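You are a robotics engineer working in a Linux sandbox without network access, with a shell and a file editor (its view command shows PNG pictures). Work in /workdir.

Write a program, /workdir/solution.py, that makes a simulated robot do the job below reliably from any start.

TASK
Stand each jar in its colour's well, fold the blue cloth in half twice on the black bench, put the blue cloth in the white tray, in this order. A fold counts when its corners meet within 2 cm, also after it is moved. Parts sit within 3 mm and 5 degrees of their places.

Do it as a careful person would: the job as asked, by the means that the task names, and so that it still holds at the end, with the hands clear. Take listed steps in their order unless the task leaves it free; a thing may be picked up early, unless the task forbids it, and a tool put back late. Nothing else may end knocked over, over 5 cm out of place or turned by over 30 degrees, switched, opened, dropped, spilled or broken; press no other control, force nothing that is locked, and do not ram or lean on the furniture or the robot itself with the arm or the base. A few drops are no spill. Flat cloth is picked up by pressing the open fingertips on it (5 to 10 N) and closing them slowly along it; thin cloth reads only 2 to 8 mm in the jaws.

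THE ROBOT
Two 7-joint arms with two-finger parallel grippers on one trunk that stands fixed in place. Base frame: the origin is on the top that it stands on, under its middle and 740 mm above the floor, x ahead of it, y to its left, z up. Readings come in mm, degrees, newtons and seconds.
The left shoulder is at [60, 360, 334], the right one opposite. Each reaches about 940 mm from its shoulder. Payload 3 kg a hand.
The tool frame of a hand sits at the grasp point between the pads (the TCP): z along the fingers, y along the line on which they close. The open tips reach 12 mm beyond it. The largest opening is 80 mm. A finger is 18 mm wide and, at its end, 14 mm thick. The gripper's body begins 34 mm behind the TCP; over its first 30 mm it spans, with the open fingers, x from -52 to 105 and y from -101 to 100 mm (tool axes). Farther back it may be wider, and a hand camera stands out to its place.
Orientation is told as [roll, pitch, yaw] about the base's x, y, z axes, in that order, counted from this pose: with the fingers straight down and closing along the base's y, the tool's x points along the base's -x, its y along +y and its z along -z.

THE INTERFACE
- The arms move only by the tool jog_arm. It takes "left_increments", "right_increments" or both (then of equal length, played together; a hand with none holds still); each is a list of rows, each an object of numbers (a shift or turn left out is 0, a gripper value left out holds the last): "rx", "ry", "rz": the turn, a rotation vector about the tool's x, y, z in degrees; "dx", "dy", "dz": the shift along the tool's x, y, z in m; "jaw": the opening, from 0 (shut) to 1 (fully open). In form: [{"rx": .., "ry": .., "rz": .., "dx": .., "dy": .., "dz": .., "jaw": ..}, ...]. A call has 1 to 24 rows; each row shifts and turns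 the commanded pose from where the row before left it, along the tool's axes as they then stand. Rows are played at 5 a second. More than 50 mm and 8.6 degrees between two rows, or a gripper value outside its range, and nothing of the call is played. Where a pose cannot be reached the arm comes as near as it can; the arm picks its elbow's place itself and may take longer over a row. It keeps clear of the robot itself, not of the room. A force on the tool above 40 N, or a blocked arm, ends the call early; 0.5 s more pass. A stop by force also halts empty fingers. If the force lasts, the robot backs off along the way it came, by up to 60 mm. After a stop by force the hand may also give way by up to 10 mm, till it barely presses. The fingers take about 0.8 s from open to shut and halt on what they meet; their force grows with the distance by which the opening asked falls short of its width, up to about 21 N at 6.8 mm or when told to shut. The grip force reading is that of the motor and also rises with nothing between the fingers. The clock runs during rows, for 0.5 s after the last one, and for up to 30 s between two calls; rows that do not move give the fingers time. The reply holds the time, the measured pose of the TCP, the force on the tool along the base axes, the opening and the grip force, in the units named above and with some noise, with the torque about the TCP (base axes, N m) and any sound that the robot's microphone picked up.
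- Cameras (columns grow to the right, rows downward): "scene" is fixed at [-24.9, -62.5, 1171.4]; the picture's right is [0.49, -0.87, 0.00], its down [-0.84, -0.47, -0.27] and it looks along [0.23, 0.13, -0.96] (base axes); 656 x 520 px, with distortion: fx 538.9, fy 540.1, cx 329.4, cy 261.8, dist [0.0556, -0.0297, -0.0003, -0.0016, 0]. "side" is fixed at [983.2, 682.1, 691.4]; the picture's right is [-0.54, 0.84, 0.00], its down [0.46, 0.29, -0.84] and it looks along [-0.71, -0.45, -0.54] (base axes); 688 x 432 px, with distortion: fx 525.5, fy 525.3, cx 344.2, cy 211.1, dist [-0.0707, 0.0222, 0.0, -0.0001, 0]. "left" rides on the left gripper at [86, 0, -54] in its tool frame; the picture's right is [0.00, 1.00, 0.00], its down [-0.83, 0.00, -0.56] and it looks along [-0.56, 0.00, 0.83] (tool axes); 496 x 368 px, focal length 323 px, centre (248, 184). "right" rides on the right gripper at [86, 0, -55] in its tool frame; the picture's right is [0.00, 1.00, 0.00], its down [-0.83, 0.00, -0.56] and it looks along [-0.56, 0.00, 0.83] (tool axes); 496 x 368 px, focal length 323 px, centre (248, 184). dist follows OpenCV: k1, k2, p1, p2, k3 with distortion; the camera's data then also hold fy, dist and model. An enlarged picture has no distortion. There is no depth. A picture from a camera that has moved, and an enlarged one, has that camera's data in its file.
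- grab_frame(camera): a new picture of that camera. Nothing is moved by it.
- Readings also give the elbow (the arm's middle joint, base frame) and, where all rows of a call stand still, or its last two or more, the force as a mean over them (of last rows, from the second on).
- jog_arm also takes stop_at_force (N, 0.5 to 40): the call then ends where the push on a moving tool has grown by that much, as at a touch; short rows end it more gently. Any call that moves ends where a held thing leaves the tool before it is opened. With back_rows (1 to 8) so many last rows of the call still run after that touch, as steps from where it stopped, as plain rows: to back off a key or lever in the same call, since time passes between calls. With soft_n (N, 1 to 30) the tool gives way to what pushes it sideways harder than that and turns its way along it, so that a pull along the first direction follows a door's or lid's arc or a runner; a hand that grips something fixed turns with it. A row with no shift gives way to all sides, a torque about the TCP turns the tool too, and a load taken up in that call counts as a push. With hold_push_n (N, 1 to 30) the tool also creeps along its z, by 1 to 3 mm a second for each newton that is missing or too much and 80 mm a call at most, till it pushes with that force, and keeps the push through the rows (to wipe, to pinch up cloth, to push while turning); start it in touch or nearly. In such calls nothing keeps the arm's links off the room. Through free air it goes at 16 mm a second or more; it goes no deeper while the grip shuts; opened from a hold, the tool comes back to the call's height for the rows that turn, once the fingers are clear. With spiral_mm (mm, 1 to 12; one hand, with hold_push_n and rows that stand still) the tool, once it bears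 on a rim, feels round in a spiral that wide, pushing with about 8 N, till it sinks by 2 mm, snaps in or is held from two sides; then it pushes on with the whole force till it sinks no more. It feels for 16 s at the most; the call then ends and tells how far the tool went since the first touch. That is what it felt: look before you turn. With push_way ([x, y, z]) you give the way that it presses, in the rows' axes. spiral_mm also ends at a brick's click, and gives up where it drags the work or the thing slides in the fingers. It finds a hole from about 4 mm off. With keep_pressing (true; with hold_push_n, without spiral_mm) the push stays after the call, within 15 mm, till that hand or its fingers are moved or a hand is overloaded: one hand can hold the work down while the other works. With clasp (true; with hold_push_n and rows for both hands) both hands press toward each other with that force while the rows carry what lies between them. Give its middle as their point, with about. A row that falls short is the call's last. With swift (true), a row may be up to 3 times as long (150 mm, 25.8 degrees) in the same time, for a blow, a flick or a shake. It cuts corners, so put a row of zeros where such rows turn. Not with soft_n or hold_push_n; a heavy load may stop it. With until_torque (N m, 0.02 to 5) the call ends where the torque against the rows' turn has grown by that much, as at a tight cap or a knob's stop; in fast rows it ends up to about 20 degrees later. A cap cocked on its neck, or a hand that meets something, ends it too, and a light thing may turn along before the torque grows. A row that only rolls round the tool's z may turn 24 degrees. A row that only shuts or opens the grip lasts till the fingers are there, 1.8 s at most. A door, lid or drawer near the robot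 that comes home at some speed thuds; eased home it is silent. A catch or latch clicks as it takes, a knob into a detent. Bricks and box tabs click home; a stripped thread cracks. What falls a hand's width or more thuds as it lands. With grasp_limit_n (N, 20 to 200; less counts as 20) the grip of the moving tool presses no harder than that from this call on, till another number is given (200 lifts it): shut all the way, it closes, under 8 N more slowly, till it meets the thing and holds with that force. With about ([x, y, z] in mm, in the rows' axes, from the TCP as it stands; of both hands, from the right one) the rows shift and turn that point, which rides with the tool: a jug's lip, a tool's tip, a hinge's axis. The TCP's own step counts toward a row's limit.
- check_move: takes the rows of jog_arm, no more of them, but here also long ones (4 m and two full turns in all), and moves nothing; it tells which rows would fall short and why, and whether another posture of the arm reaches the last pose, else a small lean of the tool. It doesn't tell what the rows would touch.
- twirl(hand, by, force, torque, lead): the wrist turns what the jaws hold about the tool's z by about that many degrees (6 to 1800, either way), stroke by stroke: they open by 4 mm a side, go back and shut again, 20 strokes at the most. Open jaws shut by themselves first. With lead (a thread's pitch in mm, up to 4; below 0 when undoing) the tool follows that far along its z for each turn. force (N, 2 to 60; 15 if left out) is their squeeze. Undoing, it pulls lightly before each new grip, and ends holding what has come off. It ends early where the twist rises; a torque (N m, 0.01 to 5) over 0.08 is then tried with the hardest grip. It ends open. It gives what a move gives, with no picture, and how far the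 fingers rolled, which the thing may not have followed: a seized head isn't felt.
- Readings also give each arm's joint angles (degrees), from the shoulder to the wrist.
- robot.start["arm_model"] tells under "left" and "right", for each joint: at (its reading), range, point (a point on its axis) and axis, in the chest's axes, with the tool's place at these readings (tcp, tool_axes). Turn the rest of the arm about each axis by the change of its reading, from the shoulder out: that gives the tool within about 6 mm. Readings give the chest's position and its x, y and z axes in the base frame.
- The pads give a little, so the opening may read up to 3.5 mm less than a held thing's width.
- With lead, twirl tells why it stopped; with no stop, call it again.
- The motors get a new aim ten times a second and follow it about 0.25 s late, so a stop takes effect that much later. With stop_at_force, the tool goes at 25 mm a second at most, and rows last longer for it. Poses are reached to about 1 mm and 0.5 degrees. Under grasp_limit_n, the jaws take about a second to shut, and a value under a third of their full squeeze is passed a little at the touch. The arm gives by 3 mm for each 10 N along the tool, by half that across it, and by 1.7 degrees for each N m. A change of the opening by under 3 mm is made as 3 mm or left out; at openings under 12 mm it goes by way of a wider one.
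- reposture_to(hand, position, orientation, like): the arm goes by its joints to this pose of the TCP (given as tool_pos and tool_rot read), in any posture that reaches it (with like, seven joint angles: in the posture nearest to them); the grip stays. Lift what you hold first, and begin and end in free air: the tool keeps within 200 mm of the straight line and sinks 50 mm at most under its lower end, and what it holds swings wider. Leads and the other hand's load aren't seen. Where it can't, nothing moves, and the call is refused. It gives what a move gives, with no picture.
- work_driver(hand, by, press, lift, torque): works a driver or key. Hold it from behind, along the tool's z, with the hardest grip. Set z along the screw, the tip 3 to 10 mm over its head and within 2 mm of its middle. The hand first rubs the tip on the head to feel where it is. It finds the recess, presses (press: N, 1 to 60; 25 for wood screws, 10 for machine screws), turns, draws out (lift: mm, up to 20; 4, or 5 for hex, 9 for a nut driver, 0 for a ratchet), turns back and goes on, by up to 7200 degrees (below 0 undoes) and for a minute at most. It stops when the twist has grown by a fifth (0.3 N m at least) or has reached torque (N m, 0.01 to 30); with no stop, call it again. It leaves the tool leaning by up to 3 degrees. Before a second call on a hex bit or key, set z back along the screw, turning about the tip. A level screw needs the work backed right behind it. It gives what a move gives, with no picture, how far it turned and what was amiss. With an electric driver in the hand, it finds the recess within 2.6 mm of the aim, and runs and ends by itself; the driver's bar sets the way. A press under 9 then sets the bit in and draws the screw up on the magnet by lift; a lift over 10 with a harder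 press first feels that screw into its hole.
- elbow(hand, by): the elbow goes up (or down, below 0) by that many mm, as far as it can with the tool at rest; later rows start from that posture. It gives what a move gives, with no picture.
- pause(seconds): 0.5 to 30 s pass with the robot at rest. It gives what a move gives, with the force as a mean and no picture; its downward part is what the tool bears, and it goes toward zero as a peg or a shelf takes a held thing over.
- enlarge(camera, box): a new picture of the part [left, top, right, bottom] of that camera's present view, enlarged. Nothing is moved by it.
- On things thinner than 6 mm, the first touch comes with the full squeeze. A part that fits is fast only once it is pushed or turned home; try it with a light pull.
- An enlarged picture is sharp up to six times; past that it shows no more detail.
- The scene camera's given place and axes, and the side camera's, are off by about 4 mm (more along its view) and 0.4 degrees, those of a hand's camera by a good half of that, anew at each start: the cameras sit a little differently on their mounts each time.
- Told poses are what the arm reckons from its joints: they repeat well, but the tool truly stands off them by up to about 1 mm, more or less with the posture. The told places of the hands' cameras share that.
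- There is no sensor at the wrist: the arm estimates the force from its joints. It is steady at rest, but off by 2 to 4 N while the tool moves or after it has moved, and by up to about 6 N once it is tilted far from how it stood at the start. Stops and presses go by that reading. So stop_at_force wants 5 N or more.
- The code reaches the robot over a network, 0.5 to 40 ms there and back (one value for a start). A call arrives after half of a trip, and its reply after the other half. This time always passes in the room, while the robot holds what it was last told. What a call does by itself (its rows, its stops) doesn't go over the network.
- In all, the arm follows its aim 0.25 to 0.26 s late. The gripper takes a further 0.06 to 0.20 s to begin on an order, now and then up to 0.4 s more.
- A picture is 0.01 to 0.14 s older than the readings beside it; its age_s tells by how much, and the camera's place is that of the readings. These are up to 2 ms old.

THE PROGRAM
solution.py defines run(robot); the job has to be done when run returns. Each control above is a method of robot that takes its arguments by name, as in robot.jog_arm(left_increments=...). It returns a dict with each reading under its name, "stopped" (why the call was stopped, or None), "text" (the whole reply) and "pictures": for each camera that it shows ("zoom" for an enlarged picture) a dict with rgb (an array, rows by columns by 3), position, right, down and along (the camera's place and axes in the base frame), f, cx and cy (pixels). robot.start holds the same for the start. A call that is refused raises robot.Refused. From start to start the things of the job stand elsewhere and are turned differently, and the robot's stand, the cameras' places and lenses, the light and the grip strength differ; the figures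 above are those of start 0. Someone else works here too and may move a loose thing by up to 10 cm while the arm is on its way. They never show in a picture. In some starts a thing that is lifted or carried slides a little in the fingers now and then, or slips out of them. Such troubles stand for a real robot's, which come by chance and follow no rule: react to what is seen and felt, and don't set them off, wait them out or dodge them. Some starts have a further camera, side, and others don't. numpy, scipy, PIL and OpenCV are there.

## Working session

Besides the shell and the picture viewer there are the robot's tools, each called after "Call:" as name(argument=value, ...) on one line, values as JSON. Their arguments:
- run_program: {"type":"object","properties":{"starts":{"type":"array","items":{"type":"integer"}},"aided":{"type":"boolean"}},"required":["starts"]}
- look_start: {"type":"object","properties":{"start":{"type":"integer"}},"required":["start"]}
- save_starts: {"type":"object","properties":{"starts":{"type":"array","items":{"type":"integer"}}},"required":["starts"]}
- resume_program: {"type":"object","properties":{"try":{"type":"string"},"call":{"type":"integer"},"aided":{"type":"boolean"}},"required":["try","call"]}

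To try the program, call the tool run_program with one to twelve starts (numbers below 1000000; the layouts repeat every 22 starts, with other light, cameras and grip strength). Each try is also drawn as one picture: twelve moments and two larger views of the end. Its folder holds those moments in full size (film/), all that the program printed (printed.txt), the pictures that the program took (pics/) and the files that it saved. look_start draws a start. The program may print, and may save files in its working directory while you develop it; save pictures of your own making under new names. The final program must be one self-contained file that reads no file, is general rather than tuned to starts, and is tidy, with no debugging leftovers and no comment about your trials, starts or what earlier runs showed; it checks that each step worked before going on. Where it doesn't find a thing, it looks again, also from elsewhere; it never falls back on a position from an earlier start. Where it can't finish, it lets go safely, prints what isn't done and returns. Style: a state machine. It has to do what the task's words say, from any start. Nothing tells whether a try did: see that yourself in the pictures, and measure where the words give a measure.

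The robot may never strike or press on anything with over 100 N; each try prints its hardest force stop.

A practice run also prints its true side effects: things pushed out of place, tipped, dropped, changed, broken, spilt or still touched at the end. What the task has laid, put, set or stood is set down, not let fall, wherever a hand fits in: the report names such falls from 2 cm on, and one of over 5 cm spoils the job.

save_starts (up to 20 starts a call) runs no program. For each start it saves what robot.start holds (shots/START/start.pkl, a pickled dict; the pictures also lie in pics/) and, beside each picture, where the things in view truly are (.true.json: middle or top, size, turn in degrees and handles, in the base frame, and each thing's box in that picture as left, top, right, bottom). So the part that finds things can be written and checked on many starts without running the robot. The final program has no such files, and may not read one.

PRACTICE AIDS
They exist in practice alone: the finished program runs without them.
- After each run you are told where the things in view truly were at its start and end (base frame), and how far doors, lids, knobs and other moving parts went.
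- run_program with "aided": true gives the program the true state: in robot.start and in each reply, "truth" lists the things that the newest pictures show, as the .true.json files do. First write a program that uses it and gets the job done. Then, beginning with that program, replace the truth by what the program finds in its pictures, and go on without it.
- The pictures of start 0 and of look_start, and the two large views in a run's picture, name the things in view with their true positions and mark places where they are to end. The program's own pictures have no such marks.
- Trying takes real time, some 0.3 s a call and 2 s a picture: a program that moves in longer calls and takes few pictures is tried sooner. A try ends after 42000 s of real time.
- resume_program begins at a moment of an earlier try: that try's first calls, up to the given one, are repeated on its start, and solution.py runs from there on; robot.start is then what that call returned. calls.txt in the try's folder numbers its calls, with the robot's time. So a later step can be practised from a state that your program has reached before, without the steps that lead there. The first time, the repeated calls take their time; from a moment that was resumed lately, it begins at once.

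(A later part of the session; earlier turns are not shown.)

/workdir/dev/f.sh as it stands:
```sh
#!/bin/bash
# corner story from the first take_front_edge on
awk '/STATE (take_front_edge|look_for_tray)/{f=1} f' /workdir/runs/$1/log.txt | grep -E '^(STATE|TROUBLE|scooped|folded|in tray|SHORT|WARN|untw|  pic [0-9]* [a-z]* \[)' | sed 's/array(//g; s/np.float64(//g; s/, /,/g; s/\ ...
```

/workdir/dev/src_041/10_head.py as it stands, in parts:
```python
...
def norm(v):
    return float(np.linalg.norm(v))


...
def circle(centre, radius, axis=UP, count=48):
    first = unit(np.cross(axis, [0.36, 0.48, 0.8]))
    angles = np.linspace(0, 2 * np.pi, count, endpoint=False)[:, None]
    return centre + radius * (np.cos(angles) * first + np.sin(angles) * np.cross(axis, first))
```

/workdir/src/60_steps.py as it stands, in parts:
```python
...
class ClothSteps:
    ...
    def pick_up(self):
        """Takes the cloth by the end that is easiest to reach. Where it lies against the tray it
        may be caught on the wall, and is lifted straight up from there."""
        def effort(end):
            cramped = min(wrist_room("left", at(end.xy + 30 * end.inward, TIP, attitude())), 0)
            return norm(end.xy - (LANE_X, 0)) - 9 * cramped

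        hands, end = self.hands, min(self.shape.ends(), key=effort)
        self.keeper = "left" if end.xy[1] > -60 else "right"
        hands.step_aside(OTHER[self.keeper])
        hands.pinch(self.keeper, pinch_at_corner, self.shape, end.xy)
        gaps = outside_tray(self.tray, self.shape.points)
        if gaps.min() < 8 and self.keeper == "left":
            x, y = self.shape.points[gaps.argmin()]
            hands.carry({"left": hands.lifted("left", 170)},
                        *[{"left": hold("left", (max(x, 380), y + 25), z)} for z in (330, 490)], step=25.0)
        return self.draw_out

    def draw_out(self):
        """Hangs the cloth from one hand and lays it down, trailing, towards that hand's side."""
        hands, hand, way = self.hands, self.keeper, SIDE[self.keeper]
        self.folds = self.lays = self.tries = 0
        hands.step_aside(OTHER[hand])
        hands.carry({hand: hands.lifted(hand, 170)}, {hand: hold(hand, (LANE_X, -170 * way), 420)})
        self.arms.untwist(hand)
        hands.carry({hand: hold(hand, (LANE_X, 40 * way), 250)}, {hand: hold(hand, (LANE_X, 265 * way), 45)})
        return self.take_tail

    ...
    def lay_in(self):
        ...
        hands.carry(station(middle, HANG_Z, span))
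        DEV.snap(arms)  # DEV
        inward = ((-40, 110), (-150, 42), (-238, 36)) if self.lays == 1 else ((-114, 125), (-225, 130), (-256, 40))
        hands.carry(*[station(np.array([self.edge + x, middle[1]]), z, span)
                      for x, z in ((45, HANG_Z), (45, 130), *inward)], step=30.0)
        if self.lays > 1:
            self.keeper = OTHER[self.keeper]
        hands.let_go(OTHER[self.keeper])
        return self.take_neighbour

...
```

View /workdir/runs/043_start16/film.png

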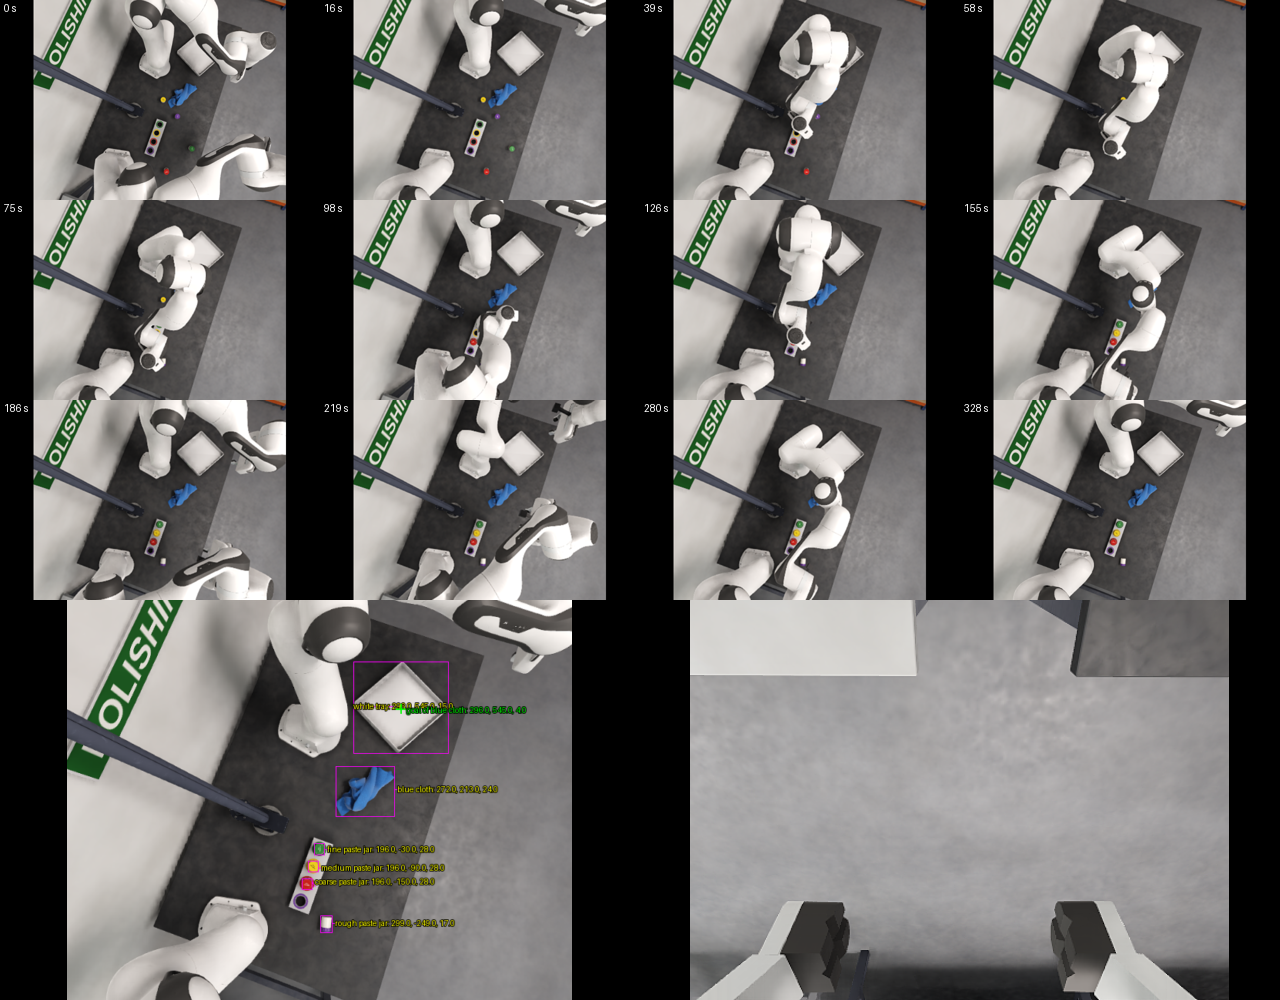

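```bash
cd /workdir; awk '/grasp purple/{f=1} f' runs/043_start16/log.txt | head -12 | cut -c1-220; echo ...; awk '/released yellow/{f=1} f' runs/043_start16/log.txt | head -12 | cut -c1-260; grep -c . runs/043_start16/log.txt; tail -12 runs/043_start16/log.txt | cut -c1-200; for s in 3 4 5 6 8 12 13 14 15 17 18; do echo == $s; grep -E "WARN|TROUBLE|SHORT" runs/043_start$s/log.txt | cut -c1-170; done
```

```text
grasp purple [343.6   2.7] [343.8   4.5] False
  t71.3 (6s) L [344,3,37][0,0,-105] F[0,0,2] o33.2 q[15,27,30,141,-41,20,-24] R [490,-600,400][0,0,0] F[1,-2,-3] o60.1 q[-29,-12,0,122,0,70,-29] 
STATE carry_jar
  t74.3 (10s) L [207,-210,74][0,0,-120] F[0,-1,0] o0.0 q[38,38,37,117,-38,38,-19] R [490,-600,400][0,0,0] F[2,-2,-2] o60.1 q[-29,-12,0,122,0,70,-29] stopped in row 13 (left hand): the held thing left the tool; the comman
TROUBLE a move ended early: stopped in row 13 (left hand): the held thing left the tool; the commanded pose is now the measured one
STATE recover
  t75.4 (2s) L [207,-210,74][0,0,-120] F[-1,-1,0] o49.9 q[38,38,37,117,-38,38,-19] R [490,-600,400][0,0,0] F[2,-2,-2] o60.1 q[-29,-12,0,122,0,70,-29] 
STATE survey
  t76.6 (3s) L [207,-209,180][0,0,-120] F[0,-1,-1] o49.9 q[30,26,47,118,-26,47,-26] R [490,-600,400][0,0,0] F[2,-2,-2] o60.1 q[-29,-12,0,122,0,70,-29] 
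  t80.1 (8s) L [510,200,300][0,34,0] F[0,-2,1] o59.8 q[-2,10,19,109,6,94,16] R [509,-260,300][0,34,0] F[2,-1,-1] o60.1 q[-9,8,20,111,4,94,11] 
  pic 23 right
  pic 24 left
...
released yellow {'green', 'red', 'yellow'} {'purple': array([ 303.1, -264.9])} {'rough paste jar': ([299.0, -249.0, 17.0], 88), 'coarse paste jar': ([196.0, -150.0, 28.0], 0), 'medium paste jar': ([196.0, -90.0, 28.0], 0), 'fine paste jar': ([196.0, -30.0, 28.
STATE choose_jar
STATE approach_jar
  t128.0 (8s) L [302,-265,86][0,0,-105] F[0,0,0] o60.5 q[48,43,23,98,-22,44,-23] R [493,-599,399][0,0,0] F[1,1,-2] o60.1 q[-41,-12,12,122,2,70,-31] 
STATE grasp_jar
  pic 31 left
  t130.4 (7s) L [301,-275,154][0,16,-105] F[1,1,-2] o60.5 q[30,68,70,76,-65,94,-6] R [493,-599,399][0,0,0] F[1,1,-2] o60.1 q[-41,-12,12,122,2,70,-31]  left hand out of reach, approached as far as the arm can=row 3 (row 3: the arm would meet the other arm; shor
SHORT 3 ['clock: 130.4', 'left hand out of reach, approached as far as the arm can: row 3 (row 3: the arm would meet the other arm; short by 35.0 mm and 8.0 degrees)', "left joints allow a turn about the tool's z of: [200.0, -20.0]"]
TROUBLE a move ended early: fell short
STATE recover
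  t131.3 (2s) L [300,-275,154][0,16,-105] F[1,1,-1] o50.2 q[30,68,70,76,-65,94,-6] R [494,-598,399][0,0,0] F[1,1,-2] o60.1 q[-41,-12,12,122,2,70,-31] 
STATE survey
342
untwisted right [0.6, 13.2, 47.6, 96.8, 15.3, 97.0, 48.3] [52.69605172201657, 0, 0, 135, 0, 45, 52.69605172201657]
  pic 56 right
  pic 57 left
survey ['green', 'purple', 'red', 'yellow'] ['purple'] {'green', 'red', 'yellow'}
STATE calibrate
STATE choose_jar
STATE approach_jar
  t314.0 (9s) L [377,540,402][0,34,0] F[2,-2,-1] o60.5 q[-72,-21,44,123,-4,102,-33] R [491,-599,402][0,0,0] F[1,-2,-2] o60.1 q[-28,-12,-1,122,0,70,-29] 
  t320.4 (14s) L [307,-271,85][0,0,-105] F[0,1,0] o60.5 q[38,48,36,95,-35,49,-16] R [491,-599,402][0,0,0] F[1,-2,-2] o60.1 q[-28,-12,-1,122,0,70,-29] 
  t322.3 (4s) L [306,-271,85][0,0,-105] F[0,2,0] o50.2 q[38,48,36,95,-35,49,-16] R [491,-599,402][0,0,0] F[1,-2,-2] o60.1 q[-28,-12,-1,122,0,70,-29] 
  t323.2 (2s) L [307,-271,180][0,0,-105] F[0,-1,-1] o50.2 q[35,40,41,95,-30,57,-19] R [491,-599,401][0,0,0] F[1,-2,-2] o60.1 q[-28,-12,-1,122,0,70,-29] 
  t328.5 (14s) L [491,599,400][0,0,0] F[1,-1,1] o50.2 q[-32,-12,3,122,1,70,-30] R [491,-599,401][0,0,0] F[1,-2,-2] o60.1 q[-28,-12,-1,122,0,70,-29] 
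== 3
== 4
TROUBLE the cloth has slipped out
== 5
== 6
WARN posture left 3 [6.4, -10.5, -1.6, 172.2, -0.2, 25.6, -79.7] [342.3, 335.1, 104.8]
WARN posture left 117 [5.7, 10.5, 3.2, 173.5, 5.7, -4.0, -80.1] [339.6, 323.8, 34.1]
WARN posture left 147 [6.0, 16.0, 2.7, 172.4, 5.5, -8.7, -80.0] [339.1, 325.3, 17.1]
WARN posture left 147 [6.0, 16.0, 2.7, 172.5, 5.4, -9.1, -80.0] [338.3, 325.5, 16.8]
WARN posture left 108 [7.6, 8.8, 8.0, 173.4, 28.3, -2.8, -96.1] [337.5, 325.0, 40.6]
WARN arms 157 [4.9 4.7]
SHORT 24 ['clock: 285.1', 'left hand out of reach, approached as far as the arm can: row 7 (row 7: the arm would meet the other arm; short by 4.0 mm and 1.0 degrees)', "l
TROUBLE a move ended early: fell short
WARN arms 155 [4.9 4.7]
WARN arms 155 [4.9 4.7]
WARN arms 155 [4.9 4.7]
== 8
WARN posture left 9 [12.9, -9.6, 35.9, 172.1, 19.5, 16.8, -16.3] [285.8, 152.3, 103.8]
== 12
WARN posture left -138 [-13.1, -40.1, 71.8, 166.9, 54.9, 49.3, -82.9] [272.0, 149.1, 142.5]
WARN posture left -138 [-13.2, -40.1, 71.9, 166.8, 54.8, 49.2, -82.9] [272.2, 148.7, 142.5]
WARN posture left -138 [-13.3, -40.1, 71.8, 166.8, 54.8, 49.2, -82.9] [272.3, 148.9, 142.5]
== 13
WARN arms 155 [5.3 0.7]
WARN arms 156 [5.8 0.4]
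WARN arms 155 [5.4 0.5]
WARN arms 155 [5.9 0.3]
WARN posture left 89 [43.5, 7.2, -1.4, 172.4, 12.6, 0.3, -60.6] [290.8, 178.9, 46.9]
WARN posture left 89 [43.4, 7.2, -1.5, 172.3, 12.5, 0.4, -60.7] [291.7, 178.8, 47.0]
WARN posture left 89 [43.4, 7.2, -1.5, 172.3, 12.5, 0.5, -60.7] [291.7, 178.7, 47.0]
WARN posture left 89 [43.4, 7.2, -1.5, 172.3, 12.5, 0.4, -60.7] [291.7, 178.8, 47.1]
WARN posture left 89 [43.4, 7.2, -1.5, 172.3, 12.5, 0.4, -60.7] [291.7, 178.7, 47.1]
WARN posture left 89 [43.4, 7.2, -1.5, 172.3, 12.5, 0.4, -60.7] [291.7, 178.8, 47.1]
WARN posture left 89 [43.4, 7.2, -1.5, 172.3, 12.5, 0.4, -60.7] [291.7, 178.8, 47.1]
WARN posture left 89 [43.4, 7.2, -1.5, 172.3, 12.5, 0.4, -60.7] [291.7, 178.8, 47.1]
WARN posture left 89 [43.4, 7.2, -1.5, 172.3, 12.5, 0.4, -60.7] [291.7, 178.8, 47.1]
WARN posture left 89 [43.4, 7.2, -1.5, 172.3, 12.5, 0.4, -60.7] [291.7, 178.8, 47.0]
TROUBLE the cloth has slipped out
WARN posture left 90 [38.5, 6.9, -1.0, 172.6, -1.9, 0.7, -50.4] [291.4, 180.0, 47.2]
WARN posture left 90 [38.0, 6.9, -0.6, 172.5, -1.8, 0.7, -50.5] [291.4, 179.6, 47.2]
== 14
TROUBLE the red jar does not go in
WARN posture left 75 [19.2, 2.8, 16.1, 172.5, -2.3, 13.9, -52.2] [274.2, 201.7, 51.7]
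WARN posture left 75 [19.2, 2.9, 16.1, 172.5, -2.2, 13.8, -52.2] [274.2, 201.6, 51.6]
== 15
== 17
WARN posture left 84 [45.5, 6.1, -3.9, 172.4, 14.5, 2.8, -62.9] [290.2, 184.6, 48.8]
WARN posture left 84 [45.3, 6.2, -3.9, 172.2, 14.6, 3.1, -63.0] [291.1, 184.3, 48.7]
WARN posture left 84 [45.4, 6.2, -3.9, 172.2, 14.6, 3.1, -63.0] [290.8, 184.3, 48.7]
WARN posture left 84 [45.3, 6.2, -3.8, 172.2, 14.6, 3.1, -63.0] [291.0, 184.3, 48.8]
WARN posture left 84 [45.3, 6.2, -3.8, 172.2, 14.6, 3.1, -63.0] [291.1, 184.3, 48.8]
WARN posture left 84 [45.3, 6.2, -3.9, 172.2, 14.6, 3.1, -63.0] [291.0, 184.3, 48.7]
WARN posture left 84 [45.3, 6.2, -3.8, 172.2, 14.6, 3.1, -63.0] [291.0, 184.3, 48.8]
WARN posture left 84 [45.3, 6.2, -3.8, 172.2, 14.6, 3.1, -63.0] [291.0, 184.3, 48.8]
WARN posture left 84 [45.3, 6.2, -3.8, 172.2, 14.6, 3.1, -63.0] [291.0, 184.4, 48.7]
WARN posture left 84 [45.3, 6.2, -3.8, 172.2, 14.6, 3.1, -63.0] [291.0, 184.3, 48.7]
TROUBLE the cloth has slipped out
SHORT 21 ['clock: 286.9', 'left hand out of reach, approached as far as the arm can: row 3 (row 3: the arm would meet the other arm; short by 11.0 mm and 0.0 degrees)', "
TROUBLE a move ended early: fell short
WARN arms 165 [5.9 5.9]
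== 18
SHORT 3 ['clock: 107.2', 'left hand out of reach, approached as far as the arm can: row 3 (row 3: the arm would meet the other arm; short by 22.0 mm and 5.0 degrees)', "l
TROUBLE a move ended early: fell short
SHORT 3 ['clock: 127.0', 'left hand out of reach, approached as far as the arm can: row 3 (row 3: the arm would meet the other arm; short by 30.0 mm and 7.0 degrees)', "l
TROUBLE a move ended early: fell short
SHORT 3 ['clock: 148.1', 'left hand out of reach, approached as far as the arm can: row 3 (row 3: the arm would meet the other arm; short by 25.0 mm and 6.0 degrees)', "l
TROUBLE a move ended early: fell short
SHORT 3 ['clock: 164.9', 'left hand out of reach, approached as far as the arm can: row 3 (row 3: the arm would meet the other arm; short by 22.0 mm and 5.0 degrees)', "l
TROUBLE a move ended early: fell short
SHORT 3 ['clock: 183.2', 'left hand out of reach, approached as far as the arm can: row 3 (row 3: the arm would meet the other arm; short by 22.0 mm and 5.0 degrees)', "l
TROUBLE a move ended early: fell short
SHORT 3 ['clock: 200.9', 'left hand out of reach, approached as far as the arm can: row 3 (row 3: the arm would meet the other arm; short by 22.0 mm and 5.0 degrees)', "l
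TROUBLE a move ended early: fell short
```

```bash
cd /workdir; cat dev/s.sh dev/f.sh; for s in 3 4 5 6 8 12 13 14 15 17 18; do echo "== $s: $(grep STATE runs/043_start$s/log.txt | awk '/look_for_tray/{f=1} f{printf "%s ",$2}' | sed 's/take_neighbour/N/g; s/lay_in /L /g; s/draw_out/D/g; s/take_tail/T/g; s/take_front_edge/F/g; s/look_for_tray/tr/g; s/inspect/I/g; s/pick_up/P/g')"; done
```

```text
#!/bin/bash
# short story of the cloth part of each run
for d in /workdir/runs/$1*; do echo "== $(basename $d)"; awk '/STATE inspect/{f=1} f' $d/log.txt | grep -E '^(STATE|TROUBLE|pinched|scooped|stretched|SHORT|WARN|inspect|trails|neighbour|folded|in tray|front|lower)|stopped in' | sed 's/ q\[[^]]*\]//g; s/np.float64(//g; s/np.True_/T/g; s/np.False_/F/g; s/\(\.[0-9]\)[0-9]*/\1/g; s/^  \(t[0-9.]*\).*stopped in row/\1 STOP/; s/STATE /\n>/; s/the force on the tool changed.*/touch/; s/the force on the tool//; s/(the readings.*//; s/; the commanded.*//; s/\(WARN posture [a-z]* [-0-9]*\).*/\1/' | grep -v 'hand): touch' | tr '\n' ' ' | sed 's/  >/\n>/g; s/  */ /g' | cut -c1-${2:-220}; echo; done
#!/bin/bash
# corner story from the first take_front_edge on
awk '/STATE (take_front_edge|look_for_tray)/{f=1} f' /workdir/runs/$1/log.txt | grep -E '^(STATE|TROUBLE|scooped|folded|in tray|SHORT|WARN|untw|  pic [0-9]* [a-z]* \[)' | sed 's/array(//g; s/np.float64(//g; s/, /,/g; s/\(\.[0-9]\)[0-9]*/\1/g' | cut -c1-${2:-110}
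== 3: tr I P D T L N L N L N I F look_again F fold check_fold turn_strip F fold check_fold tr look_again F lay_in_tray check_tray withdraw 
== 4: tr I P D T D T D T L N L N L recover D T L N L N L N I F fold check_fold turn_strip F fold check_fold tr look_again F lay_in_tray check_tray withdraw 
== 5: tr I P D T D T L N I F look_again F fold check_fold turn_strip F fold check_fold tr look_again F lay_in_tray check_tray withdraw 
== 6: tr I P D T D T L N L N L recover D T L N D T D T D T L N L N I F fold check_fold turn_strip F fold check_fold tr look_again F lay_in_tray check_tray withdraw 
== 8: tr I P D T D T L N L N I F fold check_fold turn_strip F fold check_fold tr look_again F lay_in_tray check_tray withdraw 
== 12: tr I P D T D T L N L N I F fold check_fold turn_strip F look_again F look_again F fold check_fold tr look_again F lay_in_tray check_tray withdraw 
== 13: tr I P D T D T L N D T D T D T L N L N L recover D T L N L N I F fold check_fold turn_strip F fold check_fold tr look_again F lay_in_tray check_tray withdraw 
== 14: tr I P D T D T L N L N D T L N L N D T L N I F look_again F fold check_fold turn_strip F fold check_fold tr look_again F lay_in_tray check_tray withdraw 
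== 15: tr I P D T L N L N I F fold check_fold turn_strip F fold check_fold tr look_again F lay_in_tray check_tray withdraw 
== 17: tr I P D T L N L recover D T L N L N L recover D T L N L N D T D T L N D T L N I F look_again F fold check_fold turn_strip F fold check_fold tr look_again F lay_in_tray check_tray withdraw 
== 18: tr I P D T D T L N L N I F look_again F fold check_fold turn_strip F fold check_fold tr look_again F lay_in_tray check_tray withdraw 
```

```bash
cd /workdir; sed -i 's/STATE (take_front_edge|look_for_tray)/STATE take_front_edge/' dev/f.sh; for s in 13 14 17; do echo == $s; dev/f.sh 043_start$s | awk '/STATE turn_strip/{f=1} f' | grep -v WARN; done; awk '/grasp red/{f=1} f' runs/043_start14/log.txt | head -60 | cut -c1-100
```

```text
== 13
STATE turn_strip
untwisted right [-13.9,-13.6,-0.4,129.7,-0.4,64.0,-104.1] [-14.4,0,0,135,0,45,-104.4]
  pic 69 left [[211,185,3],[522,182,10],[526,184,3],[215,185,1]] 11.0 0.5
folded? [5.  8.8] 98
STATE take_front_edge
  pic 70 left [[233,185,3],[547,182,7],[550,185,-1],[237,184,1]] 10.0 0.5
scooped [2.5,2.5]
STATE fold
  pic 72 left [[505,180,1],[404,183,100],[406,185,103],[500,178,3]] 109.0 0.3
  pic 74 left [[505,180,1],[458,179,63],[460,181,64],[500,178,3]] 69.0 0.2
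  pic 76 left [[506,182,1],[490,179,32],[492,181,33],[501,179,3]] 37.0 0.2
STATE check_fold
  pic 77 left [[506,182,1],[496,179,12],[506,179,6],[501,179,3]] 20.0 0.2
folded? [6.7 9.3] 96
STATE look_for_tray
untwisted left [-50.7,-15.9,28.2,124.4,-6.6,100.9,-25.1] [-26.3,0,0,135,0,45,-26.4]
STATE look_again
untwisted left [-7.6,10.0,35.9,106.1,10.4,95.9,27.7] [32.4,0,0,135,0,45,32.4]
STATE take_front_edge
  pic 80 left [[546,181,-12],[542,179,11],[552,179,4],[546,179,-1]] 20.0 0.2
scooped [4.1]
STATE lay_in_tray
  pic 81 side [[430,401,81],[431,397,78],[435,400,83],[432,398,78]] 83.0 0.2
STATE check_tray
  pic 82 left [[299,620,5],[298,603,17],[304,618,10],[303,615,7]] 23.0 0.2
in tray -28.0
folded? [0.4 4.6] 97
STATE withdraw
== 14
STATE turn_strip
  pic 86 left [[210,176,2],[522,180,3],[528,184,1],[214,183,1]] 13.0 0.5
folded? [ 6.4 13.5] 97
STATE take_front_edge
  pic 87 left [[230,174,2],[542,179,-2],[547,183,-6],[233,181,1]] 13.0 0.5
scooped [2.6,2.6]
STATE fold
  pic 89 left [[513,192,1],[407,181,101],[409,186,104],[510,193,2]] 105.0 0.3
  pic 91 left [[513,192,1],[458,186,62],[461,191,64],[510,193,2]] 66.0 0.2
  pic 92 right [[513,192,1],[458,186,62],[460,191,64],[510,193,2]] 66.0 0.2
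  pic 93 left [[513,193,1],[500,189,32],[503,194,33],[510,194,2]] 35.0 0.2
STATE check_fold
untwisted right [-14.0,-14.0,-0.7,129.8,-0.3,64.2,-104.4] [-14.8,0,0,135,0,45,-104.7]
  pic 94 left [[513,193,1],[507,191,6],[515,194,4],[510,194,2]] 20.0 0.2
folded? [8.9 9.9] 96
STATE look_for_tray
STATE look_again
STATE take_front_edge
  pic 97 left [[546,193,-8],[541,192,5],[549,195,1],[545,194,0]] 20.0 0.2
scooped [4.2]
STATE lay_in_tray
  pic 98 side [[384,407,79],[387,404,78],[386,407,83],[385,405,77]] 83.0 0.2
STATE check_tray
  pic 99 left [[238,613,5],[237,600,10],[239,611,8],[238,611,7]] 22.0 0.2
in tray -32.5
folded? [-1.1  4.3] 96
STATE withdraw
== 17
STATE turn_strip
untwisted right [-14.1,-13.9,-0.3,130.1,-0.1,63.4,-104.8] [-14.6,0,0,135,0,45,-104.6]
untwisted left [37.4,1.1,-10.4,114.9,15.2,94.3,24.1] [34.2,0,0,135,0,45,34.3]
  pic 77 left [[525,178,1],[210,181,1],[213,182,2],[528,180,2]] 11.0 0.5
folded? [ 7.5 10.3] 97
STATE take_front_edge
  pic 78 left [[546,178,1],[230,179,1],[233,180,2],[549,179,2]] 11.0 0.5
scooped [2.5,2.5]
STATE fold
  pic 80 left [[407,183,101],[495,183,7],[490,193,3],[408,183,106]] 106.0 0.3
  pic 81 right [[408,183,101],[495,183,7],[490,193,3],[408,183,106]] 106.0 0.3
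  pic 82 left [[452,189,61],[495,183,7],[490,193,3],[454,189,66]] 66.0 0.2
  pic 84 left [[481,190,30],[496,183,7],[491,193,1],[485,190,35]] 35.0 0.2
STATE check_fold
  pic 85 left [[487,192,4],[496,184,5],[491,193,1],[490,192,6]] 25.0 0.2
folded? [ 9.8 11.5] 96
STATE look_for_tray
STATE look_again
STATE take_front_edge
  pic 88 left [[544,193,3],[554,184,2],[548,194,-2],[548,193,4]] 26.0 0.2
scooped [4.3]
STATE lay_in_tray
  pic 89 side [[352,521,79],[360,529,85],[348,521,80],[352,523,83]] 85.0 0.2
STATE check_tray
  pic 90 left [[124,620,8],[126,634,10],[119,624,5],[125,622,10]] 25.0 0.2
in tray -26.8
folded? [3.  7.8] 95
STATE withdraw
grasp red [293.7  35.3] [294.5  37.5] False
  t118.3 (5s) L [294,36,37][0,0,-105] F[-2,0,2] o33.6 q[20,20,26,152,-40,13,-21] R [488,-600,401][0,
STATE carry_jar
  t121.3 (13s) L [199,-150,75][0,0,-120] F[0,1,0] o33.6 q[35,30,37,129,-35,31,-21] R [488,-600,401][
STATE seat_jar
  pic 36 left
seat red [ 198.7 -151.1] [ 198.8 -149.7] [-1.1 -1.8]
  t122.0 (4s) L [200,-147,67][0,0,-120] F[-1,-1,2] o33.6 q[36,30,36,130,-36,30,-21] R [488,-600,401]
  t123.9 (8s) L [200,-148,59][0,0,-120] F[-2,0,2] o33.6 q[36,31,35,129,-37,30,-20] R [488,-600,401][
  t124.6 (4s) L [201,-147,75][0,0,-120] F[-1,0,-1] o33.6 q[35,29,37,130,-35,31,-22] R [488,-600,401]
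  pic 37 left
seat red [ 198.8 -149.7] [ 198.6 -150.2] [-1.3 -2.1]
  t125.4 (4s) L [199,-148,67][0,0,-120] F[-1,0,1] o33.6 q[36,30,35,130,-36,30,-20] R [488,-600,401][
  t127.3 (8s) L [199,-148,59][0,0,-120] F[-1,0,2] o33.6 q[37,31,34,129,-37,29,-19] R [488,-600,401][
  t128.0 (4s) L [199,-148,75][0,0,-120] F[-2,0,-1] o33.6 q[35,29,36,130,-35,30,-21] R [488,-600,401]
  pic 38 left
seat red [ 198.6 -150.2] [ 198.7 -150. ] [-1.1 -1.9]
  t128.8 (4s) L [201,-147,67][0,0,-120] F[-2,1,2] o33.6 q[36,30,35,130,-36,30,-20] R [488,-600,401][
  t130.7 (9s) L [200,-147,60][0,0,-120] F[-2,0,2] o33.6 q[37,31,34,129,-37,29,-20] R [488,-600,401][
  t131.4 (3s) L [201,-146,74][0,0,-120] F[-1,0,-1] o33.6 q[35,29,37,130,-35,31,-21] R [488,-600,401]
  pic 39 left
seat red [ 198.7 -150. ] [ 198.6 -149.7] [-1.1 -1.9]
  t132.1 (4s) L [199,-150,68][0,0,-120] F[-1,0,2] o33.6 q[36,30,36,129,-36,30,-21] R [488,-600,401][
  t134.0 (8s) L [199,-150,59][0,0,-120] F[-2,0,3] o33.6 q[37,32,34,129,-37,30,-20] R [488,-600,401][
  t134.8 (3s) L [199,-149,75][0,0,-120] F[-1,0,0] o33.6 q[35,29,36,130,-34,31,-21] R [488,-600,401][
  pic 40 left
seat red [ 198.6 -149.7] [ 198.6 -150.2] [-1.1 -1.9]
  t135.5 (5s) L [201,-149,68][0,0,-120] F[-1,-1,2] o33.6 q[36,30,35,129,-36,31,-21] R [488,-600,401]
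  t137.4 (8s) L [200,-150,60][0,0,-120] F[-2,0,2] o33.6 q[37,31,34,129,-37,30,-20] R [488,-600,401][
  t138.1 (3s) L [201,-148,75][0,0,-120] F[-2,0,-2] o33.6 q[35,29,36,129,-35,31,-22] R [488,-600,401]
  pic 41 left
seat red [ 198.6 -150.2] [ 198.9 -150.1] [-1.1 -1.8]
  t138.9 (4s) L [198,-149,67][0,0,-120] F[-1,-1,2] o33.6 q[36,30,35,130,-36,30,-20] R [488,-600,401]
  t140.6 (7s) L [198,-149,58][0,0,-120] F[-2,2,5] o33.6 q[37,31,34,129,-37,29,-19] R [488,-600,401][
  t141.6 (5s) L [198,-149,58][0,0,-120] F[-2,0,1] o33.6 q[37,31,34,129,-37,29,-19] R [488,-600,401][
  t142.3 (3s) L [198,-148,76][0,0,-120] F[0,-1,-1] o33.6 q[36,29,36,130,-35,30,-21] R [488,-600,401]
TROUBLE the red jar does not go in
STATE recover
  t144.3 (9s) L [331,-150,48][0,0,-120] F[-2,0,0] o33.6 q[30,38,31,118,-36,33,-34] R [488,-600,401][
  t146.0 (7s) L [331,-150,38][0,0,-120] F[-3,0,1] o33.6 q[30,39,30,118,-37,32,-33] R [488,-600,401][
  t147.1 (3s) L [331,-150,38][0,-1,-120] F[-2,0,1] o59.5 q[30,39,30,118,-37,32,-34] R [488,-600,401]
  t147.8 (2s) L [331,-149,83][0,0,-120] F[-2,1,-1] o59.5 q[26,34,35,120,-32,35,-36] R [488,-600,401]
  t148.6 (2s) L [330,-150,130][0,-1,-120] F[-2,0,-1] o59.5 q[23,28,39,121,-27,39,-40] R [488,-600,40
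STATE survey
  t149.5 (2s) L [331,-149,180][0,0,-120] F[-2,1,-1] o59.5 q[20,22,44,121,-21,44,-43] R [488,-600,401
  t153.0 (9s) L [511,201,300][0,34,0] F[-3,-1,0] o59.5 q[-1,11,18,108,6,94,16] R [510,-259,299][0,34
  pic 42 right
  pic 43 left
survey ['yellow', 'purple', 'red', 'green'] ['red'] {'yellow', 'purple', 'green'}
STATE calibrate
STATE choose_jar
STATE approach_jar
  t156.0 (9s) L [511,200,299][0,34,0] F[-3,0,0] o59.5 q[-1,11,18,108,6,94,16] R [490,-600,400][0,0,0
  t159.7 (9s) L [330,-152,83][0,0,-105] F[-2,0,1] o59.5 q[26,34,35,119,-33,37,-21] R [490,-599,399][
STATE grasp_jar
  pic 44 left
  t160.5 (3s) L [332,-151,62][0,0,-105] F[-3,-1,1] o59.5 q[28,37,33,118,-35,35,-20] R [490,-599,399]
  t162.0 (3s) L [331,-151,38][0,0,-105] F[-2,-1,2] o59.5 q[30,40,31,117,-37,33,-18] R [490,-599,399]
  pic 45 left
grasp red [ 331.6 -151.9] [ 331.8 -150.1] False
```

```bash
cd /workdir; for s in 4 13 17; do echo == $s; grep -B12 "TROUBLE the cloth has slipped" runs/043_start$s/log.txt | grep -v WARN | sed 's/ q\[[^]]*\]//g' | cut -c1-200; done; for s in 6 17; do echo == $s; grep -B6 "^SHORT" runs/043_start$s/log.txt | grep -v WARN | cut -c1-220; done
```

```text
== 4
  pic 43 left
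  t269.8 (10s) L [494,-61,34][0,0,-164] F[2,2,-3] o46.1 R [274,-124,52][0,0,90] F[-1,0,0] o2.2 
  t271.4 (9s) L [495,-62,14][0,0,-164] F[-2,0,4] o46.1 R [274,-124,52][0,0,90] F[-1,0,0] o2.2 
  t272.1 (6s) L [495,-62,14][0,0,-164] F[-2,0,4] o46.1 R [274,-124,52][0,0,90] F[-1,0,0] o2.2 
  t276.6 (37s) L [496,-62,14][0,0,-164] F[0,-1,2] o2.2 R [274,-124,52][0,0,90] F[-1,-1,0] o2.2 
  t277.6 (9s) L [494,-60,37][0,0,-163] F[1,0,-3] o2.2 R [274,-124,52][0,0,90] F[-1,-1,0] o2.2 
pinched left [495.7 -60.8  12.3] -163 2.2 2.2
STATE lay_in
  t282.5 (48s) L [454,122,315][0,0,-90] F[3,2,-2] o2.2 R [454,-103,318][0,0,-135] F[0,-2,1] o2.2 
  t284.6 (18s) L [454,148,316][0,0,-90] F[0,0,-2] o2.2 R [455,-132,318][0,0,-135] F[0,-1,-1] o0.4 stopped in row 7 (left hand): the force on the tool changed by as much as was asked; the commanded pos
stretched 224.53511613185486 279.2000179083089
  t285.3 (6s) L [455,143,317][0,0,-90] F[2,1,-1] o2.2 R [454,-127,317][0,0,-135] F[-1,0,0] o0.4 
TROUBLE the cloth has slipped out
== 13
  pic 50 left
  t355.0 (8s) L [483,-44,34][0,0,-157] F[0,1,0] o46.0 R [273,-122,52][0,0,90] F[1,2,-1] o2.1 
  t356.6 (9s) L [482,-43,14][0,0,-157] F[2,1,4] o46.0 R [273,-122,52][0,0,90] F[1,2,-1] o2.1 
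  t357.3 (6s) L [482,-43,14][0,0,-157] F[2,0,4] o46.0 R [273,-122,52][0,0,90] F[1,2,-1] o2.1 
  t361.7 (36s) L [483,-43,14][0,0,-157] F[0,1,4] o11.0 R [273,-122,52][0,0,90] F[1,2,-1] o2.1 
  t362.6 (8s) L [482,-43,38][0,0,-157] F[1,1,-2] o11.0 R [273,-122,52][0,0,90] F[1,2,-1] o2.1 
pinched left [482.3 -43.3  12.3] -157 11.0 11.0
STATE lay_in
  t367.6 (43s) L [454,117,318][0,0,-90] F[3,-2,1] o10.8 R [454,-101,318][0,0,-135] F[-1,1,0] o2.1 
  t368.9 (9s) L [454,138,318][0,0,-90] F[2,-3,1] o0.0 R [454,-123,317][0,0,-135] F[0,1,0] o2.1 stopped in row 5 (left hand): the held thing left the tool; the commanded pose is now the measured one
stretched 218.50450506489253 261.30047837690614
  t369.6 (5s) L [454,134,317][0,0,-90] F[2,0,1] o0.0 R [454,-118,317][0,0,-135] F[0,0,-1] o2.1 
TROUBLE the cloth has slipped out
== 17
  t170.7 (8s) L [291,184,49][-1,1,-90] F[-1,1,2] o1.9 R [461,-11,14][0,0,134] F[-1,-3,6] o46.0 
  t175.3 (30s) L [291,184,49][-1,1,-90] F[-1,1,2] o1.9 R [462,-11,14][0,0,134] F[0,-2,7] o1.8 
  t176.2 (7s) L [291,184,49][-1,1,-90] F[-1,1,2] o1.9 R [461,-11,38][0,0,134] F[0,0,0] o1.8 
pinched right [460.  -11.2  12.3] 134 1.8 1.8
STATE lay_in
  t179.3 (25s) L [455,134,317][0,0,-90] F[0,0,1] o1.9 R [454,-118,317][0,0,90] F[0,0,1] o1.8 
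  t181.1 (11s) L [454,154,317][0,0,-90] F[0,2,1] o0.0 R [455,-140,317][0,0,90] F[1,-2,1] o1.8 stopped in row 6 (right hand): the force on the tool changed by as much as was asked; the commanded pose n
stretched 252.9738273153069 293.90083361569424
  t181.8 (5s) L [454,151,317][0,0,-90] F[0,1,2] o0.0 R [454,-134,316][0,0,90] F[0,-1,1] o1.8 
TROUBLE the cloth has slipped out
== 6
  t281.3 (36s) L [273,127,52][0,0,-90] F[0,0,1] o2.4 q[51,7,-2,169,2,4,-44] R [467,136,13][0,0,180] F[0,0,3] o2.4 q[10,58,45,100,-55,47,-98] 
  t282.2 (11s) L [273,127,52][0,0,-90] F[0,0,1] o2.4 q[51,7,-2,169,2,4,-44] R [466,135,38][0,0,180] F[1,1,-1] o2.4 q[9,56,46,101,-53,48,-99] 
pinched right [466.8 135.1  12.3] 180 2.4 2.4
STATE lay_in
  t285.1 (32s) L [293,115,159][-1,1,-81] F[-1,1,1] o2.4 q[50,-16,-4,166,-2,31,-33] R [453,136,160][0,0,155] F[2,0,-2] o2.4 q[-10,73,83,103,-75,80,-65]  left hand out of reach, approached as far as the arm can=row 7 (row 
SHORT 24 ['clock: 285.1', 'left hand out of reach, approached as far as the arm can: row 7 (row 7: the arm would meet the other arm; short by 4.0 mm and 1.0 degrees)', "left joints allow a turn about the tool's z of: [19
== 17
  t274.9 (6s) L [274,141,52][0,0,-90] F[0,2,2] o2.2 q[10,9,24,168,-42,5,-15] R [467,116,14][0,0,176] F[0,-2,3] o46.0 q[29,45,20,106,-26,34,-109] 
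  t283.6 (85s) L [274,141,52][0,0,-90] F[1,2,2] o2.2 q[10,8,24,168,-42,5,-15] R [468,116,14][0,0,176] F[-1,1,4] o3.1 q[29,45,20,106,-27,33,-109] 
  t285.1 (14s) L [274,141,52][0,0,-90] F[1,2,2] o2.2 q[10,9,24,168,-42,5,-15] R [467,115,38][0,0,176] F[0,-1,1] o2.2 q[28,42,21,108,-26,35,-110] 
pinched right [467.4 115.5  12.3] 176 3.1 2.2
STATE lay_in
  t286.9 (19s) L [272,141,114][-2,2,-90] F[0,1,0] o2.2 q[1,-16,54,170,31,26,-65] R [467,115,121][0,0,176] F[0,-2,0] o2.2 q[20,34,32,109,-25,44,-110]  left hand out of reach, approached as far as the arm can=row 3 (row 3:
SHORT 21 ['clock: 286.9', 'left hand out of reach, approached as far as the arm can: row 3 (row 3: the arm would meet the other arm; short by 11.0 mm and 0.0 degrees)', "left joints allow a turn about the tool's z of: [1
```

```bash
cd /workdir; cat > /tmp/z.py <<'EOF'
import sys,pickle,numpy as np,cv2
def pics(run):
    out=[];f=open(f'/workdir/runs/{run}/pics.pkl','rb')
    while True:
        try: out.append(pickle.load(f))
        except EOFError: return out
def proj(p,P):
    d=np.array(P,float)-p['position']; z=d@np.array(p['along'])
    return np.c_[p['cx']+p['f']*(d@np.array(p['right']))/z,p['cy']+p['f']*(d@np.array(p['down']))/z]
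tiles=[]
for a in sys.argv[1:]:
    run,k=a.split(':'); P=pics(run)[int(k)]; p=P['pic']
    c=[t for t in P['truth'] if 'cloth' in t['name']][0]['own_corners']
    uv=proj(p,c); m=proj(p,[np.mean(c,0)])[0]; r=55
    M=np.array([[400/(2*r),0,200-m[0]*400/(2*r)],[0,400/(2*r),200-m[1]*400/(2*r)]])
    im=cv2.warpAffine(p['rgb'],M,(400,400),flags=cv2.INTER_CUBIC)
    im=np.clip((im/255.)**0.7*255,0,255).astype(np.uint8).copy()
    for i,q in enumerate(uv):
        q=M@[*q,1]; cv2.circle(im,tuple(int(v) for v in q),2,(255,0,0),-1); cv2.putText(im,str(i),(int(q[0])+3,int(q[1])),0,0.4,(255,255,0))
    cv2.putText(im,a,(5,15),0,0.5,(255,0,0)); tiles.append(im)
while len(tiles)%4: tiles.append(tiles[0]*0)
cv2.imwrite('/workdir/view/m.png',np.vstack([np.hstack(tiles[i:i+4]) for i in range(0,len(tiles),4)])[:,:,::-1])
EOF
cp /tmp/z.py dev/z.py; python3 dev/z.py 043_start13:77 043_start13:80 043_start13:82 043_start17:90 043_start14:94 043_start14:97 043_start14:99 043_start6:-1
```

```text
(no output)
```

View /workdir/view/m.png

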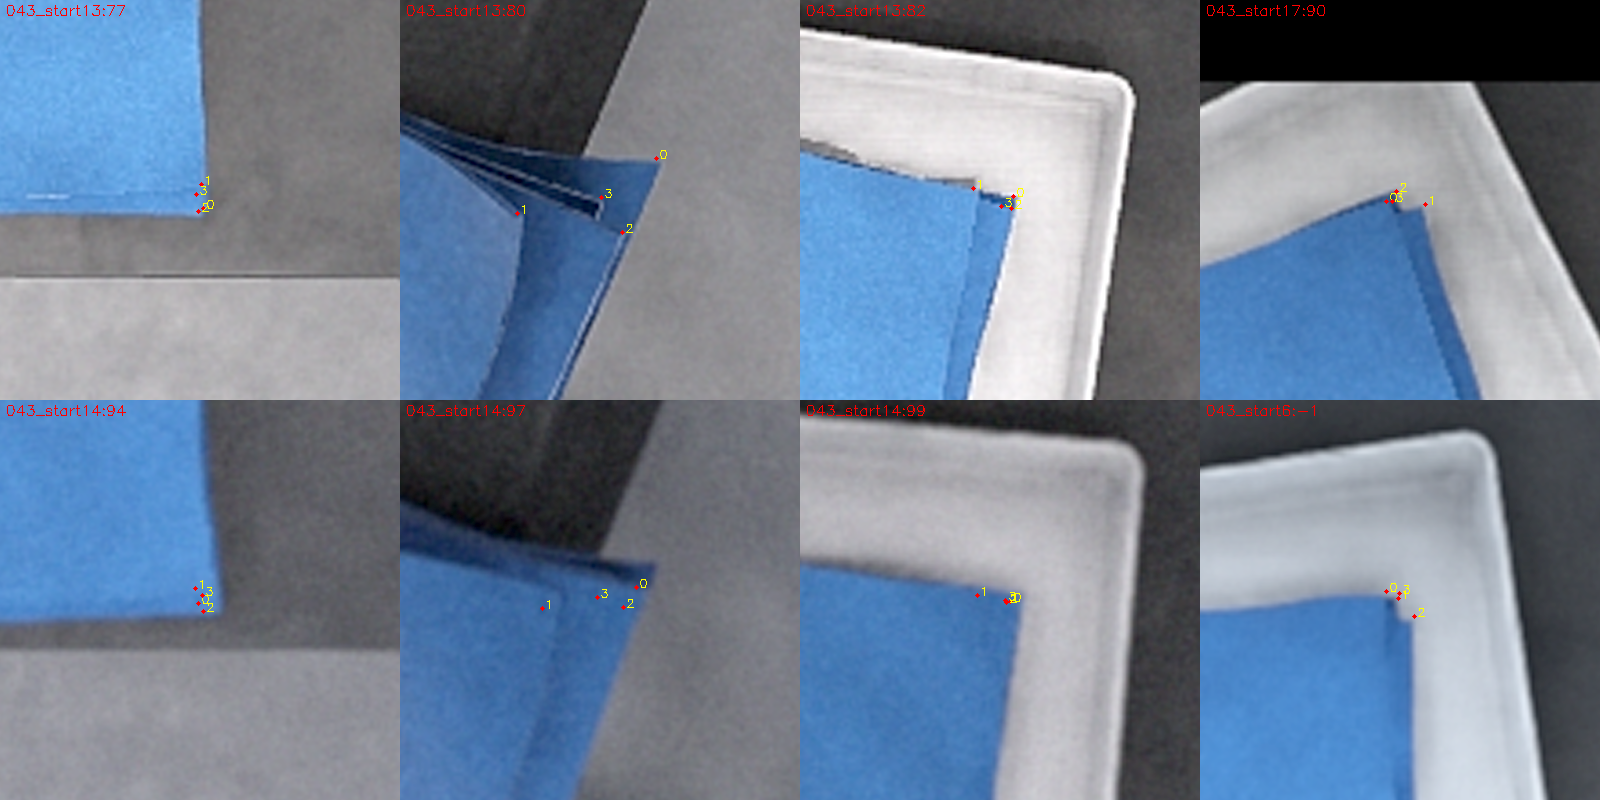

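```bash
cd /workdir; cat > dev/layers.py <<'EOF'
import sys,re,glob,ast,pickle,numpy as np
np.set_printoptions(linewidth=200,suppress=True,precision=1)
rows=[]
for d in sum([sorted(glob.glob(f'/workdir/runs/{r}*')) for r in sys.argv[1:]],[]):
    L=open(d+'/log.txt').read()
    if 'STATE withdraw' not in L: continue
    f=open(d+'/pics.pkl','rb'); P=[]
    while True:
        try: P.append(pickle.load(f)['truth'])
        except EOFError: break
    def cor(k): 
        c=[t for t in P[k] or [] if 'cloth' in t['name']]
        return np.array(c[0]['own_corners'],float)
    def pic_after(state,which=-1):
        i=[m.start() for m in re.finditer('STATE '+state+r'\n',L)][which]
        return int(re.search(r'  pic (\d+)',L[i:]).group(1))
    try:
        f1=cor(pic_after('turn_strip')); f2=cor(pic_after('check_fold')); air=cor(pic_after('fold',-1)+2); t=cor(pic_after('check_tray')); dr=cor(pic_after('take_front_edge'))
    except Exception as e: print(d,e); continue
    tr=[x for T in P for x in T or [] if x['name']=='white tray' or x['name']=='tray'][-1]
    turn=[v for k,v in tr.items() if 'turn' in k][0]; ax=(turn-43)%90+43
    up=np.argsort(air[:,2])[2:]; lo=np.argsort(air[:,2])[:2]
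    order=[*lo[np.argsort(dr[lo,2])],*up[np.argsort(dr[up,2])]]
    u=np.array([np.cos(np.radians(ax)),np.sin(np.radians(ax))]); v=np.array([-u[1],u[0]])
    a=f2[order]-f2.mean(0); b=t[order]-t.mean(0)
    sp=lambda c,n: max(np.linalg.norm((p-q)[:n]) for p in c for q in c)
    r=np.r_[a[:,0],a[:,1],b[:,:2]@u,b[:,:2]@v,t[order,2],sp(f2,3),sp(t,2),sp(t,3)]; rows.append(r)
    print(d[14:].ljust(12),*[' '.join('%3d'%round(x) for x in r[i:i+4])+' |' for i in range(0,23,4)])
R=np.array(rows); print('bench x | bench y | tray x | tray y | tray z | spreads (bottom to top)')
for n,r in (('mean',R.mean(0)),('sd',R.std(0))): print(n.ljust(12),*[' '.join('%3.0f'%x for x in r[i:i+4])+' |' for i in range(0,23,4)])
EOF
python3 dev/layers.py 038 043
```

```text
Traceback (most recent call last):
  File "/workdir/dev/layers.py", line 21, in <module>
    turn=[v for k,v in tr.items() if 'turn' in k][0]; ax=(turn-43)%90+43
         ~~~~~~~~~~~~~~~~~~~~~~~~~~~~~~~~~~~~~~~~^^^
IndexError: list index out of range
```

```bash
cd /workdir; python3 - <<'EOF'
import pickle
f=open('runs/043_start3/pics.pkl','rb')
while True:
    try: p=pickle.load(f)
    except EOFError: break
print([t for t in p['truth'] if 'tray' in t['name']])
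EOF
```

```text
[{'name': 'tray', 'top': [331.0, 557.0, 4.0], 'size': [234.0, 234.0], 'yaw': 84.0}, {'name': 'white tray', 'centre': [331.0, 557.0, 15.0], 'size': [240.0, 240.0, 30.0], 'yaw': 84.0, 'tilt': 0, 'foot_top_z': [0.0, 30.0]}]
```

```bash
cd /workdir; sed -i "s/if 'turn' in k/if k=='yaw'/" dev/layers.py; python3 dev/layers.py 038 043
```

```text
038_start1     3   3  -5   0 |   1   4  -4   0 | -20  11   0   9 | -15   8   3   4 |   5   9  24  15 |  12  38  38 |
038_start10    1   1  -3   0 |   3   0  -3   0 |   3   2  -5   1 |   3   1  -3   0 |   5   7  10   8 |   9   9  11 |
038_start11    0   2  -4   2 |   0   0   0  -1 |   1   2  -6   3 |   2   0   1  -3 |   5   6   9   8 |   7  10  10 |
038_start7    -1   2  -7   7 |   0   5  -7   2 |   0   2  -7   4 |   0   3  -4   0 |   7   5  19   8 |  22  13  19 |
038_start9    -1   1  -3   4 |   1   3  -5   0 |   1   2  -5   2 |   2   4  -6   0 |   7   5  10   7 |  10  12  13 |
043_start12   -2   1   2  -2 |   2   0   2  -4 |  -1   2   2  -3 |   3   1   1  -4 |   5   6   7   9 |   8   8   9 |
043_start13    4  -1   4  -6 |   2  -1  -1  -1 |   6   1   4 -11 |   3  -2  -2   1 |   5   7  10  17 |  15  17  21 |
043_start14    2  -1   4  -4 |   0   1   1  -2 |   4   2   2  -9 |   0   0  -1   0 |   5   7   8  10 |   9  13  14 |
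043_start15    1   3  -2  -2 |  -1  -3   2   3 |   3   5  -2  -6 |   0  -3   1   2 |   5   8   8   9 |   8  12  12 |
043_start17    0   5  -4  -1 |   3  -6   2   2 |   1   7  -5  -3 |   4  -6   2   0 |   5  10   8  10 |  12  14  14 |
043_start18    1   2  -1  -2 |   2  -5   2   2 |   3   2   0  -5 |   2  -5   0   3 |   5   7   7   9 |   9  11  11 |
043_start3     0   1   1  -3 |   0   2  -2   0 |   1   2   1  -4 |   2   1  -2  -1 |   5   6   8  10 |   5   7   8 |
043_start4    -2   0   3  -1 |   2  -2   0   1 |  -1   0   2  -2 |   4  -3  -2   1 |   5  11  13  15 |   9   7  11 |
043_start5     2   0   2  -4 |   2   0   0  -2 |   3   2   2  -6 |   3  -1  -2  -1 |   5   7   8  11 |   8  10  12 |
043_start6    -2   4   0  -1 |   3  -6   2   2 |   1   5   0  -5 |   3  -6   1   2 |   5   7   8  12 |  12  13  14 |
043_start8     2   1   1  -5 |   2  -4   2   1 |   3   1   2  -6 |   1  -3   1   1 |   5   7   8  11 |  10   9  11 |
bench x | bench y | tray x | tray y | tray z | spreads (bottom to top)
mean           0   1  -1  -1 |   1  -1  -1   0 |   1   3  -1  -3 |   1  -1  -1   0 |   5   7  10  11 |  10  13  14 |
sd             2   2   3   3 |   1   3   3   2 |   5   3   3   5 |   4   4   2   2 |   1   2   5   3 |   4   7   7 |
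```

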